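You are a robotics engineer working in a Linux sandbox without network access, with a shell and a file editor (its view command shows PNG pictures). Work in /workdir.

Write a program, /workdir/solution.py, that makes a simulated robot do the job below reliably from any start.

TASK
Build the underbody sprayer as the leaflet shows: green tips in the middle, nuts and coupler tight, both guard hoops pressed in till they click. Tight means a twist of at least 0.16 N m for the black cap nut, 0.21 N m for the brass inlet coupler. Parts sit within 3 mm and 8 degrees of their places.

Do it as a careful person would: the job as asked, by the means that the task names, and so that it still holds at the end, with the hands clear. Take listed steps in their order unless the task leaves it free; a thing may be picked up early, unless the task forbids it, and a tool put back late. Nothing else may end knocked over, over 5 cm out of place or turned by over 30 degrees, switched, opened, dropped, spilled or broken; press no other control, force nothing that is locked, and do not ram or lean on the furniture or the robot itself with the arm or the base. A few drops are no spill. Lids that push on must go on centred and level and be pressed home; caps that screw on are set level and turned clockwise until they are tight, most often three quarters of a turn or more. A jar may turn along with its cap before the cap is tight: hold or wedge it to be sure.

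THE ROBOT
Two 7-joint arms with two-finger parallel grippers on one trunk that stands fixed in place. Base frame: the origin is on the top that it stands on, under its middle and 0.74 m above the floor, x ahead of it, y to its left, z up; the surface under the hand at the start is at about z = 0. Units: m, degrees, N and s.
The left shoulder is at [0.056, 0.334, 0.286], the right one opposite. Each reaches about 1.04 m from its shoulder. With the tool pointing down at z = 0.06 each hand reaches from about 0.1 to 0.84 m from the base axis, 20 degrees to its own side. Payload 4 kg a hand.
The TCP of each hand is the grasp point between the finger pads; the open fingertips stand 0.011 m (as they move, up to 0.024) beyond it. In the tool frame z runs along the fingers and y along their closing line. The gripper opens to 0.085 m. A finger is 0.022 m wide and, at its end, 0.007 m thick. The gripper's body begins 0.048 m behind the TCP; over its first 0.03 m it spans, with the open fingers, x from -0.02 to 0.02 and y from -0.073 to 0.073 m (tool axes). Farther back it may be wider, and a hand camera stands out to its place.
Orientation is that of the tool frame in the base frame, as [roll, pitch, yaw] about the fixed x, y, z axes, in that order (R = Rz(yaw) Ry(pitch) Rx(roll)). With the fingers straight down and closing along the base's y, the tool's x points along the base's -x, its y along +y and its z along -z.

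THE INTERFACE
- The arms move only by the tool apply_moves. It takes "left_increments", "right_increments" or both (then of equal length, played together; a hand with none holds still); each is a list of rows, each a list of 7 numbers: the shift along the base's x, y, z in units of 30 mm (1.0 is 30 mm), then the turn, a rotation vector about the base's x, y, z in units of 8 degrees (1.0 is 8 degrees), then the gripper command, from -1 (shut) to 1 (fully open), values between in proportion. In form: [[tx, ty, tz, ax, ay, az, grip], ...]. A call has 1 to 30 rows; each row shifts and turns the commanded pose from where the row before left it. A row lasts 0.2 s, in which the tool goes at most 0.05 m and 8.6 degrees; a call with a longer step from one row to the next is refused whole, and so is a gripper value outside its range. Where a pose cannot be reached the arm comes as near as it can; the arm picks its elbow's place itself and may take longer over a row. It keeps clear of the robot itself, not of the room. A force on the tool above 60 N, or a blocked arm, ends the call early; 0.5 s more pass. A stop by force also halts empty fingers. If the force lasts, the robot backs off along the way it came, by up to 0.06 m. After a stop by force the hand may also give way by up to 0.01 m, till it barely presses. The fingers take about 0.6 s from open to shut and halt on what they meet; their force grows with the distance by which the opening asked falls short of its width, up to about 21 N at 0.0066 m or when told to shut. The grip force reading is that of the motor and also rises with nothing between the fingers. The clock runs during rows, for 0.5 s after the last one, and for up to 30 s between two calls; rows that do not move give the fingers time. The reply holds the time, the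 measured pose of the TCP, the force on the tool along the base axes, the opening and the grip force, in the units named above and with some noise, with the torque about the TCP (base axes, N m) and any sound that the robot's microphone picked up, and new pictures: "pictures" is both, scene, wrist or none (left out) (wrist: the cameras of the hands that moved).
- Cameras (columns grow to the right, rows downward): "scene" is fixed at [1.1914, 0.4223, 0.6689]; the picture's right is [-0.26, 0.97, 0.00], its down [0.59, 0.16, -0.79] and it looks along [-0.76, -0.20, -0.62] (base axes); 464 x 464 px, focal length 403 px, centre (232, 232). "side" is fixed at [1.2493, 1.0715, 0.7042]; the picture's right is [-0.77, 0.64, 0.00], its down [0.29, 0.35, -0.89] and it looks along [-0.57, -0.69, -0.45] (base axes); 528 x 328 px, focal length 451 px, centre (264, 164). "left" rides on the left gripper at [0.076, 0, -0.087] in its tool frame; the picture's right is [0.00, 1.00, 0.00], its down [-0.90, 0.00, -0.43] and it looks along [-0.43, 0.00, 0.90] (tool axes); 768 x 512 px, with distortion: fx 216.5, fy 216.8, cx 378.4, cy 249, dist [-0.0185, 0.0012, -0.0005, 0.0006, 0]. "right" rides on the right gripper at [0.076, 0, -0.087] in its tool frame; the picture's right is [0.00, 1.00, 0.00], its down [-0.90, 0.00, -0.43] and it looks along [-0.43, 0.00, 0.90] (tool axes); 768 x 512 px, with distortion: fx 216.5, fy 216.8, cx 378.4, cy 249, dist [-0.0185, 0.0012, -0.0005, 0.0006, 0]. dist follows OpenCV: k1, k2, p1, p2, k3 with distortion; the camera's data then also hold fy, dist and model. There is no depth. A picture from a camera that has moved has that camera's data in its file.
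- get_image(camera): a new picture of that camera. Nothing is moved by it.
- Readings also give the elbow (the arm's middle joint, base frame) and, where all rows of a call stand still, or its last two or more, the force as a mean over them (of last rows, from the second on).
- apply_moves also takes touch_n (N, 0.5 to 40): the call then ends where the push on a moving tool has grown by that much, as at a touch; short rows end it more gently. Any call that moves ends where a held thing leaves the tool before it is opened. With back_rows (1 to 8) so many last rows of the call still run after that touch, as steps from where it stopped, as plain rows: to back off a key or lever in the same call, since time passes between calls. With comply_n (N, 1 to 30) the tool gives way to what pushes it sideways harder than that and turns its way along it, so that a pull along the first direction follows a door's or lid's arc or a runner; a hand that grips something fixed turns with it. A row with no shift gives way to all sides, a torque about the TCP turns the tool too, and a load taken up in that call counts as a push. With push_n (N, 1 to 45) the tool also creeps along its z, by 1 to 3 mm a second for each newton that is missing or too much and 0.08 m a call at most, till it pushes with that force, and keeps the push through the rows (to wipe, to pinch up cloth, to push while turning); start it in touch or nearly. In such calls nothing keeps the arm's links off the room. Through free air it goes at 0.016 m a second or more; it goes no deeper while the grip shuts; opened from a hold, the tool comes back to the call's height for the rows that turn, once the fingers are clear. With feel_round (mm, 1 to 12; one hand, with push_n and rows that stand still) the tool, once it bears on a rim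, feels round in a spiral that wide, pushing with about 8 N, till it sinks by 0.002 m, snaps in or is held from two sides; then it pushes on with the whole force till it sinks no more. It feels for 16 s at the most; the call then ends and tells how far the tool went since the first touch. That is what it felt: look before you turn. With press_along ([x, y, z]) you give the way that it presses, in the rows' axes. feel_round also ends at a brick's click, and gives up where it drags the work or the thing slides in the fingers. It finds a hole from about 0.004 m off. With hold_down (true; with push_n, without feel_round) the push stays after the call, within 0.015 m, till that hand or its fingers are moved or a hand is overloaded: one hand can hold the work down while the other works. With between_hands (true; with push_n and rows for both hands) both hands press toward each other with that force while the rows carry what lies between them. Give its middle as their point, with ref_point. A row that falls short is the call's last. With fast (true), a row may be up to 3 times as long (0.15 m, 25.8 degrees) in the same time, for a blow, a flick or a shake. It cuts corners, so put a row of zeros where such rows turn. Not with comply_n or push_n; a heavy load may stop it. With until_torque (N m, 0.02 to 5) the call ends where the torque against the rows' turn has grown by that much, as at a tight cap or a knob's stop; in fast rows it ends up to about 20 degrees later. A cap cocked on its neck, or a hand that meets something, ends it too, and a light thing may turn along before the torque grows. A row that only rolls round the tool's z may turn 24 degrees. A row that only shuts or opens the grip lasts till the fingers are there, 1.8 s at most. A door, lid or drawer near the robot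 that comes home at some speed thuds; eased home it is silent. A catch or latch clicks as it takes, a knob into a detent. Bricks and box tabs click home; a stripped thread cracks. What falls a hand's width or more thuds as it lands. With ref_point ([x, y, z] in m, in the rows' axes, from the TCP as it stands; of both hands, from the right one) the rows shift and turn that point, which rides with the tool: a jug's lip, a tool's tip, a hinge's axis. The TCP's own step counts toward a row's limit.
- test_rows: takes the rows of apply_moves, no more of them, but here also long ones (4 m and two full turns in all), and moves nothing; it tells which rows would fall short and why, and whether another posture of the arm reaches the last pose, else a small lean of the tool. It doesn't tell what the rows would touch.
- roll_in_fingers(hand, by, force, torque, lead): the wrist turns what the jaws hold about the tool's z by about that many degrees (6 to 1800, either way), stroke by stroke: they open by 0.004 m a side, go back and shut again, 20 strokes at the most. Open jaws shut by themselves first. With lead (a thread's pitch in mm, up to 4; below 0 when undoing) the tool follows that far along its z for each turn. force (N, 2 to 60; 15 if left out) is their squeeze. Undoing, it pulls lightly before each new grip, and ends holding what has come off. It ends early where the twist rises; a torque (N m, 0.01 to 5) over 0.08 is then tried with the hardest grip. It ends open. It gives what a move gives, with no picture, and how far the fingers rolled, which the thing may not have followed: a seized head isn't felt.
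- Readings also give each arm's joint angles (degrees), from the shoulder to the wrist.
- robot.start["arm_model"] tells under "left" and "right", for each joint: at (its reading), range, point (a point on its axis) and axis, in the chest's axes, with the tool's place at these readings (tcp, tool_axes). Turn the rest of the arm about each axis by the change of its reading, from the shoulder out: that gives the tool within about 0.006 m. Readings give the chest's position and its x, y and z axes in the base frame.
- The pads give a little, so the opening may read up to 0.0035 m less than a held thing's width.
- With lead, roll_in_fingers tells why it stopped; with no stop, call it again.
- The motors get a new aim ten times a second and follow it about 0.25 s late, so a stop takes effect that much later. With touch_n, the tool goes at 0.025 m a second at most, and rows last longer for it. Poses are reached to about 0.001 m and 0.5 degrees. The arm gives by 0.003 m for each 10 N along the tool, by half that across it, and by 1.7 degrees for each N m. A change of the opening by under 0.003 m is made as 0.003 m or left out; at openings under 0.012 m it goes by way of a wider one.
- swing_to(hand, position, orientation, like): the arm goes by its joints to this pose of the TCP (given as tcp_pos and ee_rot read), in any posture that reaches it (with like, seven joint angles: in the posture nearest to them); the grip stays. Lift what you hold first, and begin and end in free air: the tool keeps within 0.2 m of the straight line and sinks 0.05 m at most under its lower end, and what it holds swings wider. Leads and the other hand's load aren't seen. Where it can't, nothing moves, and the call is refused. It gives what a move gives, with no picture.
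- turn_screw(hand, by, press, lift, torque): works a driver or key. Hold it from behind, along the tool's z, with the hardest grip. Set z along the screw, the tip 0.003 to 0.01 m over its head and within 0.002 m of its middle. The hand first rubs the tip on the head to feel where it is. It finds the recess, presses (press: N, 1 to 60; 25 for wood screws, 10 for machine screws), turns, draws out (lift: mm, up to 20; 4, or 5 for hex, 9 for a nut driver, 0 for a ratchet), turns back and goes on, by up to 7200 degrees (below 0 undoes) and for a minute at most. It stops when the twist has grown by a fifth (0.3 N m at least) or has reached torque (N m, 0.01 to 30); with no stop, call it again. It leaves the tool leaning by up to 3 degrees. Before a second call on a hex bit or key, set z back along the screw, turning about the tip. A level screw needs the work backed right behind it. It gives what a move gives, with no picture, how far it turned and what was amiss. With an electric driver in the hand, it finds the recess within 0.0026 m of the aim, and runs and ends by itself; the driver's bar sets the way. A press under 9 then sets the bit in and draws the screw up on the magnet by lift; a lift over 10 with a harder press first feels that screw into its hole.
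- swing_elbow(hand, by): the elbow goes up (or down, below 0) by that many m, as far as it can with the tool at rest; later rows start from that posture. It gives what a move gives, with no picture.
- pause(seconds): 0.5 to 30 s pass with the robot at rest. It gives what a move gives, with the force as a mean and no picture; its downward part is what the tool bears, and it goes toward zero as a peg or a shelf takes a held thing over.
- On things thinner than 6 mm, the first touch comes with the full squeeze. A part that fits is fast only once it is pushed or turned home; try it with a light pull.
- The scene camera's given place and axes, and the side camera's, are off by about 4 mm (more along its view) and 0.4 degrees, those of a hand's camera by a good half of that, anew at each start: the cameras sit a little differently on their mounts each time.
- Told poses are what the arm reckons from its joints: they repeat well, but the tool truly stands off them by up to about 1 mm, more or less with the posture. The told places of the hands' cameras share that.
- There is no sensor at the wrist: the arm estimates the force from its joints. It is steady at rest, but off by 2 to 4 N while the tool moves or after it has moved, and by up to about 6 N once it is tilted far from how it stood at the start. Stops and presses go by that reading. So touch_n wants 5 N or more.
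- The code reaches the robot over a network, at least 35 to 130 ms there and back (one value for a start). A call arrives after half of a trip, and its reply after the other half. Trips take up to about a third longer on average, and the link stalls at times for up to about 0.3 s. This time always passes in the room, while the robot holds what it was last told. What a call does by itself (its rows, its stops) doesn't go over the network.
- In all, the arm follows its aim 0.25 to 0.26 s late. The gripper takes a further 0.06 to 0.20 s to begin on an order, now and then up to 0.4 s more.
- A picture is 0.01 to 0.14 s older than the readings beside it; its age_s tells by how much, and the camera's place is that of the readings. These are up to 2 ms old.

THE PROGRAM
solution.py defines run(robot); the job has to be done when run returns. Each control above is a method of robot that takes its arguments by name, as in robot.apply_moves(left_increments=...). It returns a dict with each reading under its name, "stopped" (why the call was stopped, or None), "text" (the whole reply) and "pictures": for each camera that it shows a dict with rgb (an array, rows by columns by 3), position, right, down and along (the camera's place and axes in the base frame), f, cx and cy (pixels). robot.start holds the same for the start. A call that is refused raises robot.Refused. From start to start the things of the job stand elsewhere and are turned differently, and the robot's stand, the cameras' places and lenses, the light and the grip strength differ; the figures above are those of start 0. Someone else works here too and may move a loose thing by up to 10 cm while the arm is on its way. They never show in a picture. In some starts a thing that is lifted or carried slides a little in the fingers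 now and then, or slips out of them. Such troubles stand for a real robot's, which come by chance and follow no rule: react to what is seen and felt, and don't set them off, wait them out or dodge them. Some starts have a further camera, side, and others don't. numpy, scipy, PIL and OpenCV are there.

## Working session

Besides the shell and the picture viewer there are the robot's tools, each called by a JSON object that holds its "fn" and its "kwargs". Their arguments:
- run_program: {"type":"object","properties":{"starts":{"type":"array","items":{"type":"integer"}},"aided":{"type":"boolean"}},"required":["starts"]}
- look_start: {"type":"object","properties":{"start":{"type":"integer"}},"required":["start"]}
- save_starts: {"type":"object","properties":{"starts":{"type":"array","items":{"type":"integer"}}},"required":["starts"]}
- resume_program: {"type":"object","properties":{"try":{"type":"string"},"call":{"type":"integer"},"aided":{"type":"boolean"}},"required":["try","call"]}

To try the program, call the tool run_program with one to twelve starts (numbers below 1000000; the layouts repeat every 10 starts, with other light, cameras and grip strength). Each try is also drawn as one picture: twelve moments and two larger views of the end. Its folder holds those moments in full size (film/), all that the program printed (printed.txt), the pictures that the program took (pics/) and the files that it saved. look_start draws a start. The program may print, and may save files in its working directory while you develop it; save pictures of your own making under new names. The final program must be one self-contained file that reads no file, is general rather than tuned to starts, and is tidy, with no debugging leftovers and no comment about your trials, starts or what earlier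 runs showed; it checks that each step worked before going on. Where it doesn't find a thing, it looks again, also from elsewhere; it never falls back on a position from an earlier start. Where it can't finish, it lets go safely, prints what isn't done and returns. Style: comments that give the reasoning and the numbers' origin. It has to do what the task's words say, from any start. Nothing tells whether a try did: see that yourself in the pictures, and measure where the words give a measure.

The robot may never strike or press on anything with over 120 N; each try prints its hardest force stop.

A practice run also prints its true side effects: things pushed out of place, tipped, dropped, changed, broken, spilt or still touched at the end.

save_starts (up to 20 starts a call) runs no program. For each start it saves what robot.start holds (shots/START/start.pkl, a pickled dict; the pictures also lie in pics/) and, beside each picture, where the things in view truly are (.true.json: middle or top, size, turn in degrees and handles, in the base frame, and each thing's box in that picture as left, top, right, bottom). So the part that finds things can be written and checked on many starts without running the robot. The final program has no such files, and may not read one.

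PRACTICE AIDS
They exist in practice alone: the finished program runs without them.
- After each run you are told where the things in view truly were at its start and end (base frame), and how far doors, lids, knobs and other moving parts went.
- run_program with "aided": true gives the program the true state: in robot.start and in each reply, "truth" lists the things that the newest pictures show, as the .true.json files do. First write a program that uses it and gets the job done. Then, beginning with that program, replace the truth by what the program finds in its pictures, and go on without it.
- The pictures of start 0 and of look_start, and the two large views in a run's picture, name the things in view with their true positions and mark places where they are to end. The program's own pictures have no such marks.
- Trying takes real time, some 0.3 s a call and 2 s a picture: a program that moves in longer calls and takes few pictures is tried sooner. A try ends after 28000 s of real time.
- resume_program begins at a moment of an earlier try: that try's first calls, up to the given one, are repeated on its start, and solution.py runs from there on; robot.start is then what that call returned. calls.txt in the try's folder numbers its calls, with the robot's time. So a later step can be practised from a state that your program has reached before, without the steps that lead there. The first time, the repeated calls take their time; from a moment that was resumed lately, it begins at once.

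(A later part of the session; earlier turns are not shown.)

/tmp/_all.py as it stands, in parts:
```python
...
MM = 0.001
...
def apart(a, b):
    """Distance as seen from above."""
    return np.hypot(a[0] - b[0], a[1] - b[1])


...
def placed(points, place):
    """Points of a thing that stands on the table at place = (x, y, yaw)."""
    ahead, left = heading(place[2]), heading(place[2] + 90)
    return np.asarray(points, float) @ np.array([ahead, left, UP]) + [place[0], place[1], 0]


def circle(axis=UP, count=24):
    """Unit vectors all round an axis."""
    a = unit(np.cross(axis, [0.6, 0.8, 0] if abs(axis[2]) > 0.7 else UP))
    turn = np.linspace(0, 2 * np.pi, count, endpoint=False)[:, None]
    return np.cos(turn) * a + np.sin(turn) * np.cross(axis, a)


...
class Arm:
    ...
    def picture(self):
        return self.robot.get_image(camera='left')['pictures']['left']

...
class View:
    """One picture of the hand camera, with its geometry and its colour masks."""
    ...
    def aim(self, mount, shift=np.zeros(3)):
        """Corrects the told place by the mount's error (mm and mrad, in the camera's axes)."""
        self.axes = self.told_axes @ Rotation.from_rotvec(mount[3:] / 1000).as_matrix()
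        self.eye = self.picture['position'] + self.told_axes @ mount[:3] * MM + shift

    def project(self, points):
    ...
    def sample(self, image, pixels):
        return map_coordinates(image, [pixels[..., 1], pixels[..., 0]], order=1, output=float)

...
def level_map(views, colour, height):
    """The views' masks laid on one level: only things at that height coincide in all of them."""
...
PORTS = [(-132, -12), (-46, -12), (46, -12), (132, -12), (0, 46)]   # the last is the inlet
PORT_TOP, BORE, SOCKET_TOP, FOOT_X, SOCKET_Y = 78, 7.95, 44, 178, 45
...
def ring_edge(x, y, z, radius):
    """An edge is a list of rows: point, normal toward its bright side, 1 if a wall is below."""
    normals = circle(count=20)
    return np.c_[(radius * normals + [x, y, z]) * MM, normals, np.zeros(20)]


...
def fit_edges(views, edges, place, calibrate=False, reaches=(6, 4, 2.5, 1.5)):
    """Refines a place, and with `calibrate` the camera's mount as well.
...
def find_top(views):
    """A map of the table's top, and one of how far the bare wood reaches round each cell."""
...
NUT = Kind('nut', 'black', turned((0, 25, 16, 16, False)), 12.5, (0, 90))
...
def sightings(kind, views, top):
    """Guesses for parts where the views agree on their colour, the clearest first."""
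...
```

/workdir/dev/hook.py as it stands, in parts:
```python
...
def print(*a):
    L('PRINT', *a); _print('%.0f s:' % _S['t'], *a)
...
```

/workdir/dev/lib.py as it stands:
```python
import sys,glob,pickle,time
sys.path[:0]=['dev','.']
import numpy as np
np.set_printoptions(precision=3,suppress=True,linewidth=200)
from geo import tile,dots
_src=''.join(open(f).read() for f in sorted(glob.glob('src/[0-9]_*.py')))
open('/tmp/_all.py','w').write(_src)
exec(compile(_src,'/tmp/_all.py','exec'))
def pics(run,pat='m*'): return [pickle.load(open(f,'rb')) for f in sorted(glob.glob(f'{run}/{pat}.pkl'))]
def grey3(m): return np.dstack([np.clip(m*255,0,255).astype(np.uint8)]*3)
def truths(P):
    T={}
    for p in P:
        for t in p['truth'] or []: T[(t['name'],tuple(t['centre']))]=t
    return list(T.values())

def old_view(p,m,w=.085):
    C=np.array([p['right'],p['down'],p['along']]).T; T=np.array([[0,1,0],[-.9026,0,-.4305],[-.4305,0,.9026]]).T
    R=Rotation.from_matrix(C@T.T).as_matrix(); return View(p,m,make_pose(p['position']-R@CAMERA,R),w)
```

```bash
cd /workdir && cat >> dev/lib.py <<'EOF'

def load(run,n):
    d=pickle.load(open(f'runs/{run}/v{n:03d}.pkl','rb')); d['rgb']=cv2.imdecode(d['rgb'],1)
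    v=View(d,np.zeros(6) if d['mount'] is None else d['mount'],d['pose'],d['width']); return d,v
def crop(v,pt,half=40,z=6,img=None,pts=None,col=(255,0,0)):
    c=v.project(np.asarray(pt,float)).round().astype(int); img=v.picture['rgb'] if img is None else img
    im=cv2.copyMakeBorder(img,half,half,half,half,0)[c[1]:c[1]+2*half,c[0]:c[0]+2*half]
    im=cv2.resize(im,None,fx=z,fy=z,interpolation=cv2.INTER_CUBIC)
    if pts is not None:
        for q in (v.project(pts)-c+half+.5)*z-.5: cv2.circle(im,tuple(int(round(x)) for x in q),1,col,-1)
    return im
def save(name,ims,cols=3):
    h=max(i.shape[0] for i in ims); w=max(i.shape[1] for i in ims)
    ims=[cv2.copyMakeBorder(i,0,h-i.shape[0],0,w-i.shape[1],0) for i in ims]
    while len(ims)%cols: ims.append(ims[0]*0)
    cv2.imwrite('v/'+name+'.png',np.vstack([np.hstack(ims[i:i+cols]) for i in range(0,len(ims),cols)])[...,::-1])
EOF
grep -A1 -B0 "INHAND" runs/009_start0/log.txt | grep -c . ; grep -B2 "edges 20 " runs/009_start?/log.txt | grep -v INHAND | cut -c1-120
cat > /tmp/a.py <<'EOF'
exec(open('dev/lib.py').read())
ims=[]
for n in 10,19:
    d,v=load('009_start0',n); pt=placed(np.array([132,-12,78])*MM,d['bar'])
    ims.append(d['rgb'])
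    ims.append(crop(v,pt,pts=placed(ring_edge(132,-12,78,BORE)[:,:3],d['bar'])))
save('a',ims,2)
EOF
python3 /tmp/a.py
```

```text
149
runs/009_start0/log.txt-  60.5 VIEW 10
runs/009_start0/log.txt:  60.5 edges 20 [   0.2591    0.2221 -180.696 ] share 0.45
--
runs/009_start0/log.txt- 113.3 VIEW 19
runs/009_start0/log.txt: 113.3 edges 20 [   0.2588    0.223  -180.7031] share 0.10
--
runs/009_start0/log.txt- 164.3 VIEW 28
runs/009_start0/log.txt: 164.3 edges 20 [   0.2587    0.2228 -180.5615] share 0.20
--
runs/009_start0/log.txt- 219.6 VIEW 37
runs/009_start0/log.txt: 219.6 edges 20 [   0.2589    0.2224 -180.6409] share 0.40
--
runs/009_start0/log.txt- 272.6 VIEW 46
runs/009_start0/log.txt: 272.6 edges 20 [  0.2592   0.2227 179.3208] share 0.35
--
runs/009_start0/log.txt- 329.5 VIEW 55
runs/009_start0/log.txt: 329.5 edges 20 [   0.2588    0.2225 -180.6927] share 0.35
--
runs/009_start0/log.txt- 382.8 VIEW 64
runs/009_start0/log.txt: 382.8 edges 20 [   0.2588    0.2231 -180.7672] share 0.05
--
runs/009_start0/log.txt- 438.3 VIEW 73
runs/009_start0/log.txt: 438.3 edges 20 [   0.2584    0.2227 -180.7437] share 0.25
--
runs/009_start6/log.txt-  89.3 VIEW 18
runs/009_start6/log.txt:  89.3 edges 20 [  0.2861   0.0928 176.2428] share 0.35
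--
runs/009_start6/log.txt- 140.3 VIEW 27
runs/009_start6/log.txt: 140.3 edges 20 [  0.2861   0.0928 175.7015] share 0.35
--
runs/009_start6/log.txt- 193.5 VIEW 36
runs/009_start6/log.txt: 193.5 edges 20 [  0.2864   0.0927 175.7705] share 0.35
--
runs/009_start6/log.txt- 245.6 VIEW 45
runs/009_start6/log.txt: 245.6 edges 20 [  0.2862   0.0928 175.7875] share 0.15
--
runs/009_start6/log.txt- 299.1 VIEW 54
runs/009_start6/log.txt: 299.1 edges 20 [  0.286    0.0931 175.7826] share 0.15
--
runs/009_start6/log.txt- 355.2 VIEW 63
runs/009_start6/log.txt: 355.2 edges 20 [  0.2863   0.0929 176.0045] share 0.35
--
runs/009_start6/log.txt- 409.1 VIEW 72
runs/009_start6/log.txt: 409.1 edges 20 [  0.2861   0.093  175.756 ] share 0.30
```

View /workdir/v/a.png

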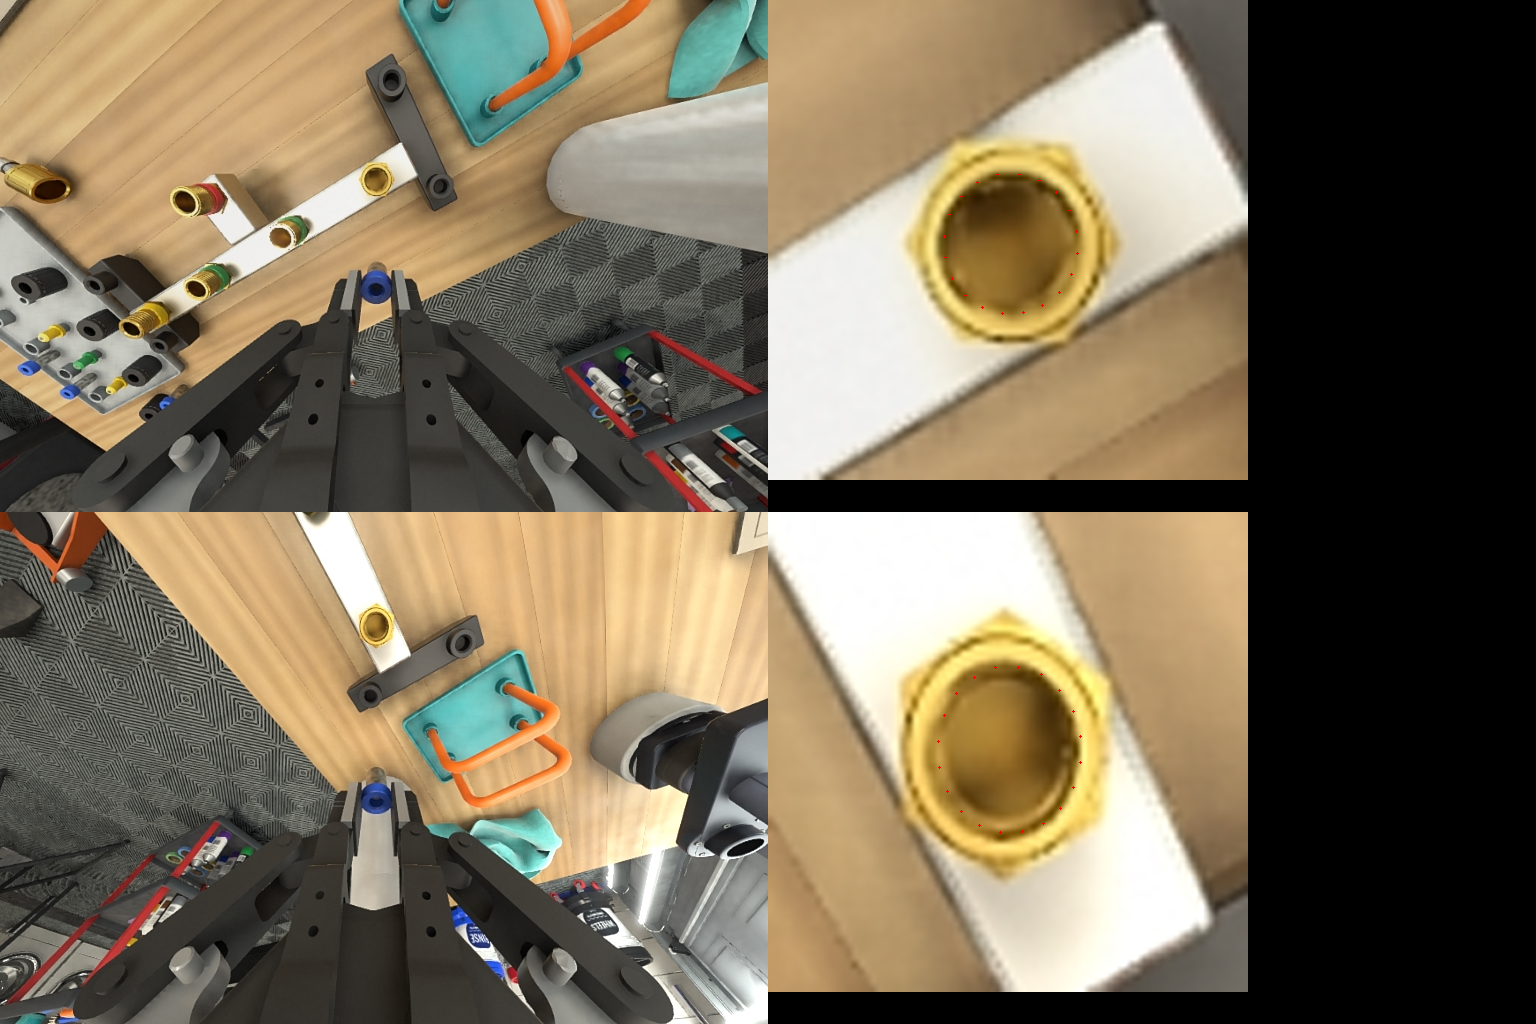

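```bash
cd /workdir && cat > /tmp/a.py <<'EOF'
exec(open('dev/lib.py').read())
for run,ns in ('009_start0',(10,19,28,37,46,55,64,73)),('009_start6',(18,27,36,45,54,63,72)):
  for n in ns:
    d,v=load(run,n)
    cands=[placed(np.array([*p,78])*MM,d['bar']) for p in PORTS]
    pt=min(cands,key=lambda p:apart(p,v.eye))
    r=np.arange(6,14,.25)
    out=[]
    for R in 7.95,8.2,8.4,8.6:
        pl,_,sh=fit_edges([v],ring_edge(0,0,78,R),np.r_[pt[:2],0]); out.append('%.2f %s'%(sh,((pl[:2]-pt[:2])*1000).round(1)))
    c=np.r_[pl[:2],.078]
    prof=[v.sample(v.light,v.project(c+circle(count=60)*x*MM)).mean() for x in r]
    print(n,'h %.0f'%((v.eye[2]-.078)*1000),out); print('   ',(np.array(prof)*100).round().astype(int))
print(r)
EOF
python3 /tmp/a.py; grep -v "#\|INHAND\|VIEW" runs/009_start6/log.txt | head -40 | cut -c1-200
```

```text
10 h 162 ['0.45 [ 0.4 -0.3]', '0.65 [ 0.2 -0.1]', '0.85 [ 0.2 -0. ]', '0.90 [0.1 0.1]']
    [ 51  52  53  54  55  56  57  60  65  74  84  94 102 108 110 108 105 100  96  94  98 104 110 114 117 118 119 118 118 117 116 116]
19 h 169 ['0.15 [0.2 0.6]', '0.55 [0.2 0.7]', '0.95 [0.2 0.7]', '0.90 [0.2 0.8]']
    [ 52  54  56  57  57  56  56  57  61  68  79  90 100 105 107 105 101  95  91  89  93 100 106 110 112 113 114 114 114 114 113 113]
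28 h 168 ['0.20 [0.2 0.6]', '0.60 [0.1 0.6]', '0.90 [0.1 0.7]', '0.90 [0.1 0.7]']
    [ 53  54  55  56  55  54  54  55  59  67  78  90  99 105 107 105 101  96  90  88  92  99 104 108 111 112 113 113 113 113 113 113]
37 h 166 ['0.30 [0.4 0.2]', '0.45 [0.2 0.6]', '0.95 [0.1 0.6]', '0.95 [0.1 0.6]']
    [ 52  53  53  53  52  51  51  53  58  66  77  90 100 106 108 106 102  95  89  87  92  99 106 110 112 113 114 114 114 114 113 113]
46 h 167 ['0.35 [0.6 0.2]', '0.40 [0.3 0.7]', '1.00 [0.2 0.7]', '1.00 [0.2 0.7]']
    [ 52  53  55  56  57  56  56  57  60  67  78  90  99 105 107 106 102  96  91  89  93  99 105 109 111 112 113 113 113 113 113 113]
55 h 167 ['0.40 [0.4 0.2]', '0.55 [0.2 0.3]', '0.95 [0.2 0.5]', '0.95 [0.1 0.6]']
    [ 53  54  54  54  53  51  51  53  57  65  77  89  99 105 108 106 102  96  91  89  93 100 107 111 113 114 114 114 114 113 113 113]
64 h 168 ['0.00 [0.1 0.8]', '0.55 [-0.   0.9]', '0.95 [-0.1  0.9]', '1.00 [-0.1  0.9]']
    [ 51  53  55  57  58  57  56  56  59  66  77  89  99 106 108 106 102  95  89  88  92  98 104 108 111 113 113 114 114 114 114 114]
73 h 167 ['0.40 [-0.1  0.1]', '0.70 [-0.3  0.4]', '0.90 [-0.3  0.4]', '0.95 [-0.1  0.5]']
    [ 52  52  52  52  51  50  50  52  57  65  77  89  99 105 107 106 102  95  90  88  91  98 104 108 110 112 113 113 114 114 114 113]
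18 h 158 ['0.35 [ 0.1 -0.9]', '0.55 [ 0.2 -0.8]', '0.80 [ 0.3 -0.7]', '0.90 [ 0.4 -0.7]']
    [ 67  64  61  59  58  57  58  60  66  73  83  93 101 106 108 107 103  99  96  96  99 105 111 117 122 124 126 126 125 124 123 122]
27 h 158 ['0.30 [-0.  -0.8]', '0.55 [ 0.2 -0.6]', '0.90 [ 0.3 -0.5]', '0.90 [ 0.4 -0.5]']
    [ 63  60  58  56  55  55  56  59  64  71  81  91  99 104 107 106 103  99  96  96 100 106 112 117 120 123 124 125 124 124 123 122]
36 h 158 ['0.30 [ 0.4 -0.7]', '0.60 [ 0.4 -0.6]', '0.85 [ 0.5 -0.5]', '0.90 [ 0.4 -0.5]']
    [ 66  63  60  57  55  55  57  60  66  74  84  94 103 108 110 109 105 100  97  96 100 105 111 117 121 124 126 126 126 125 124 123]
45 h 157 ['0.05 [ 0.1 -0.4]', '0.35 [ 0.2 -0.3]', '0.95 [ 0.2 -0.2]', '0.95 [ 0.2 -0.2]']
    [ 65  62  59  56  55  54  55  58  63  71  80  91 100 106 109 108 105 100  96  96 100 106 113 118 122 125 126 126 126 125 124 123]
54 h 158 ['0.15 [-0.2 -0.4]', '0.65 [-0.1 -0.3]', '0.90 [-0.  -0.3]', '0.90 [ 0.  -0.2]']
    [ 66  63  59  57  55  54  56  59  65  73  83  94 102 108 110 109 105 100  97  96 100 105 112 118 122 125 127 127 126 125 124 123]
63 h 158 ['0.30 [ 0.3 -0.7]', '0.55 [ 0.3 -0.6]', '0.90 [ 0.4 -0.5]', '0.95 [ 0.4 -0.5]']
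    [ 63  61  59  57  57  57  58  61  66  73  83  93 102 107 109 108 105 100  96  95  99 105 112 117 121 124 126 126 126 125 124 123]
72 h 157 ['0.30 [ 0.  -0.5]', '0.60 [ 0.  -0.3]', '0.85 [ 0.1 -0.2]', '0.95 [ 0.2 -0.2]']
    [ 63  61  58  56  55  55  56  59  63  71  81  91 100 105 107 107 103 100  97  97 100 106 112 117 121 124 125 125 125 124 122 122]
[ 6.    6.25  6.5   6.75  7.    7.25  7.5   7.75  8.    8.25  8.5   8.75  9.    9.25  9.5   9.75 10.   10.25 10.5  10.75 11.   11.25 11.5  11.75 12.   12.25 12.5  12.75 13.   13.25 13.5  13.75]
  28.6 edges 260 [  0.4168   0.0717 175.7427] share 0.71
  35.4 edges 270 [   0.7213    0.1699 -179.9815] share 0.28
  35.4 edges 270 [0.7212 0.1701 0.0663] share 0.60
  35.4 identify black nut [-85.6 3.6 12.5] yaw 0 tilt 0 score 0.72
  35.4 identify black nut [-105.6 -21.4 12.5] yaw 0 tilt 0 score 0.70
  35.4 SURVEY bar [  0.4168   0.0717 175.7427] tray [0.7212 0.1701 0.0663] leaflet [   0.316   -0.034 -178.   ] mount [1.4812 1.5902 2.957  0.4014 0.2926 0.9594]
  35.4     black nut [-85.6 3.6 12.5] yaw 0 tilt 0 score 0.72
  35.4     black nut [667.5 118.6 16.5] yaw 0 tilt 0 score 0.85
  35.4     black nut [667.0 222.7 16.5] yaw 0 tilt 0 score 0.87
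  35.4     black nut [-105.6 -21.4 12.5] yaw 0 tilt 0 score 0.70
  35.4     brass coupler [696.5 83.9 20.3] yaw 30 tilt 92 score 0.85
  35.4     red strainer [777.1 90.7 31.5] yaw 0 tilt 0 score 0.87
  35.4     blue strainer [779.1 222.4 31.5] yaw 0 tilt 0 score 0.86
  35.4     blue strainer [763.4 132.0 31.5] yaw 0 tilt 0 score 0.83
  35.4     blue strainer [779.2 170.3 31.5] yaw 0 tilt 0 score 0.86
  35.4     blue strainer [707.8 330.6 27.5] yaw 0 tilt 0 score 0.87
  35.4     green tip [739.9 241.9 13.7] yaw -68 tilt 100 score 0.88
  35.4     green tip [722.7 119.3 15.0] yaw 0 tilt 180 score 0.76
  35.4     yellow tip [646.8 341.7 11.0] yaw 0 tilt 0 score 0.76
  35.4     yellow tip [723.2 170.3 15.0] yaw 0 tilt 0 score 0.80
  35.4 TAKE blue strainer [707.8 330.6 27.5] yaw 0 tilt 0 score 0.87 pose [707.8 330.6 46.8 0.0 0.0 0.0] open 28.6 cost 0.0 for (132, -12)
  45.8 edges 270 [0.7211 0.1707 0.0237] share 0.55
  45.8 REPLAN blue strainer [707.7 330.7 27.5] yaw 0 tilt 0 score 0.87 pose [707.7 330.7 46.8 0.0 0.0 0.0] open 28.6 cost 0.0
  47.4 identify blue strainer [708.2 330.9 3.5] yaw 0 tilt 180 score 0.17
  47.4 PRINT Trying again: the blue strainer is not where it was.
  60.1 edges 260 [  0.4166   0.072  175.8279] share 0.74
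  66.5 edges 270 [0.7213 0.1701 0.016 ] share 0.60
  66.5 edges 270 [  0.7214   0.1701 179.9149] share 0.26
  66.5 SURVEY bar [  0.4166   0.072  175.8279] tray [0.7213 0.1701 0.016 ] leaflet [   0.313   -0.034 -178.   ] mount [1.4812 1.5902 2.957  0.4014 0.2926 0.9594]
  66.5     black nut [667.5 118.6 16.5] yaw 0 tilt 0 score 0.83
  66.5     brass coupler [696.9 83.4 19.4] yaw 31 tilt 90 score 0.86
  66.5     red strainer [777.2 90.8 31.5] yaw 0 tilt 0 score 0.90
  66.5     blue strainer [763.5 132.0 31.5] yaw 0 tilt 0 score 0.86
  66.5     blue strainer [779.2 222.3 31.5] yaw 0 tilt 0 score 0.89
  66.5     blue strainer [779.2 170.3 31.5] yaw 0 tilt 0 score 0.89
  66.5     blue strainer [745.9 327.7 27.5] yaw 0 tilt 0 score 0.90
  66.5     green tip [740.1 242.0 13.1] yaw -66 tilt 107 score 0.89
  66.5     green tip [723.3 118.4 15.0] yaw 0 tilt 0 score 0.78
  66.5     yellow tip [646.9 341.6 11.0] yaw 0 tilt 0 score 0.76
  66.5     yellow tip [723.5 170.1 15.0] yaw 0 tilt 0 score 0.83
```

```bash
cd /workdir && grep -n "VIEW\|SURVEY" runs/009_start6/log.txt | head -22 | cut -c1-80; cat > /tmp/a.py <<'EOF'
exec(open('dev/lib.py').read())
D=[load('009_start6',n) for n in range(8)]
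m=D[-1][0]['mount']; V=[v for d,v in D]
for v in V: v.aim(m)
top,room=find_top(V)
ims=[grey3(level_map(V,'black',.016)),grey3(top*.5+np.clip(room*10,0,.5)),grey3(level_map(V,'wood',0))]
for s in sightings(NUT,V,top)[:30]: print(s.middle,round(s.score,2))
D2=[load('009_start6',n) for n in range(10,16)]
V2=[v for d,v in D2]
top,room=find_top(V2)
ims+=[grey3(level_map(V2,'black',.016)),grey3(top*.5+np.clip(room*10,0,.5)),grey3(level_map(V2,'wood',0))]
print()
for s in sightings(NUT,V2,top)[:30]: print(s.middle,round(s.score,2))
save('a',[cv2.resize(i,None,fx=1.5,fy=1.5) for i in ims],3)
save('b',[d['rgb'] for d,v in D[:8]],2)
for t in truths([d for d,v in D]): print(t['name'],t['centre'])
EOF
python3 /tmp/a.py
```

```text
6:  15.1 VIEW 0
8:  18.1 VIEW 1
10:  21.0 VIEW 2
12:  25.8 VIEW 3
14:  28.6 VIEW 4
17:  31.7 VIEW 5
19:  33.6 VIEW 6
21:  35.4 VIEW 7
26:  35.4 SURVEY bar [  0.4168   0.0717 175.7427] tray [0.7212 0.1701 0.0663] le
43:  45.8 VIEW 8
47:  47.4 VIEW 9
52:  52.5 VIEW 10
54:  57.3 VIEW 11
56:  60.1 VIEW 12
59:  62.8 VIEW 13
61:  64.6 VIEW 14
63:  66.5 VIEW 15
66:  66.5 SURVEY bar [  0.4166   0.072  175.8279] tray [0.7213 0.1701 0.016 ] le
80:  76.2 VIEW 16
84:  77.8 VIEW 17
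92:  89.3 VIEW 18
98:  92.9 VIEW 19
[-0.032 -0.001  0.016] 1.0
[0.235 0.044 0.016] 1.0
[0.592 0.026 0.016] 0.99
[-0.083  0.005  0.016] 0.98
[-0.185 -0.013  0.016] 0.98
[0.667 0.116 0.016] 0.97
[ 0.919 -0.355  0.016] 0.97
[0.667 0.224 0.016] 0.96
[-0.104 -0.025  0.016] 0.96
[0.667 0.275 0.016] 0.96
[0.598 0.107 0.016] 0.96
[0.667 0.17  0.016] 0.96
[0.235 0.137 0.016] 0.9
[0.922 0.305 0.016] 0.89
[0.037 0.038 0.016] 0.63
[ 0.154 -0.217  0.016] 0.6
[0.376 0.38  0.016] 0.57
[-0.038  0.233  0.016] 0.56
[ 0.31  -0.091  0.016] 0.56
[ 0.274 -0.079  0.016] 0.54
[0.088 0.377 0.016] 0.52
[ 0.343 -0.091  0.016] 0.52
[ 0.328 -0.349  0.016] 0.52
[ 0.382 -0.091  0.016] 0.52
[0.712 0.107 0.016] 0.51
[0.775 0.068 0.016] 0.5
[0.775 0.116 0.016] 0.5
[ 0.4   -0.361  0.016] 0.49
[ 0.187 -0.217  0.016] 0.47
[0.769 0.095 0.016] 0.46

[-0.065 -0.007  0.016] 1.0
[-0.065 -0.004  0.016] 1.0
[-0.065 -0.001  0.016] 1.0
[-0.062 -0.004  0.016] 1.0
[-0.062 -0.001  0.016] 1.0
[-0.062  0.002  0.016] 1.0
[-0.059 -0.004  0.016] 1.0
[-0.059 -0.001  0.016] 1.0
[-0.056 -0.004  0.016] 1.0
[-0.056 -0.001  0.016] 1.0
[-0.056  0.002  0.016] 1.0
[-0.053 -0.004  0.016] 1.0
[-0.053 -0.001  0.016] 1.0
[-0.053  0.002  0.016] 1.0
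[-0.05  -0.004  0.016] 1.0
[-0.05  -0.001  0.016] 1.0
[-0.05   0.002  0.016] 1.0
[-0.047 -0.004  0.016] 1.0
[-0.047 -0.001  0.016] 1.0
[-0.047  0.002  0.016] 1.0
[-0.044 -0.004  0.016] 1.0
[-0.044 -0.001  0.016] 1.0
[-0.044  0.002  0.016] 1.0
[-0.041 -0.004  0.016] 1.0
[-0.041 -0.001  0.016] 1.0
[0.235 0.044 0.016] 1.0
[0.589 0.02  0.016] 0.98
[0.667 0.119 0.016] 0.97
[0.667 0.275 0.016] 0.97
[0.667 0.224 0.016] 0.96
spray bar [0.416, 0.072, 0.039]
blue strainer [0.707, 0.33, 0.016]
yellow spray tip [0.646, 0.341, 0.011]
blue strainer [0.778, 0.222, 0.02]
green spray tip [0.739, 0.242, 0.012]
blue strainer [0.778, 0.17, 0.02]
green spray tip [0.722, 0.119, 0.016]
blue strainer [0.762, 0.132, 0.02]
yellow spray tip [0.722, 0.17, 0.016]
red strainer [0.776, 0.091, 0.02]
black cap nut [0.666, 0.274, 0.017]
black cap nut [0.666, 0.222, 0.017]
black cap nut [0.666, 0.17, 0.017]
black cap nut [0.666, 0.118, 0.017]
brass inlet coupler [0.707, 0.091, 0.02]
orange guard hoop [0.153, 0.158, 0.053]
```

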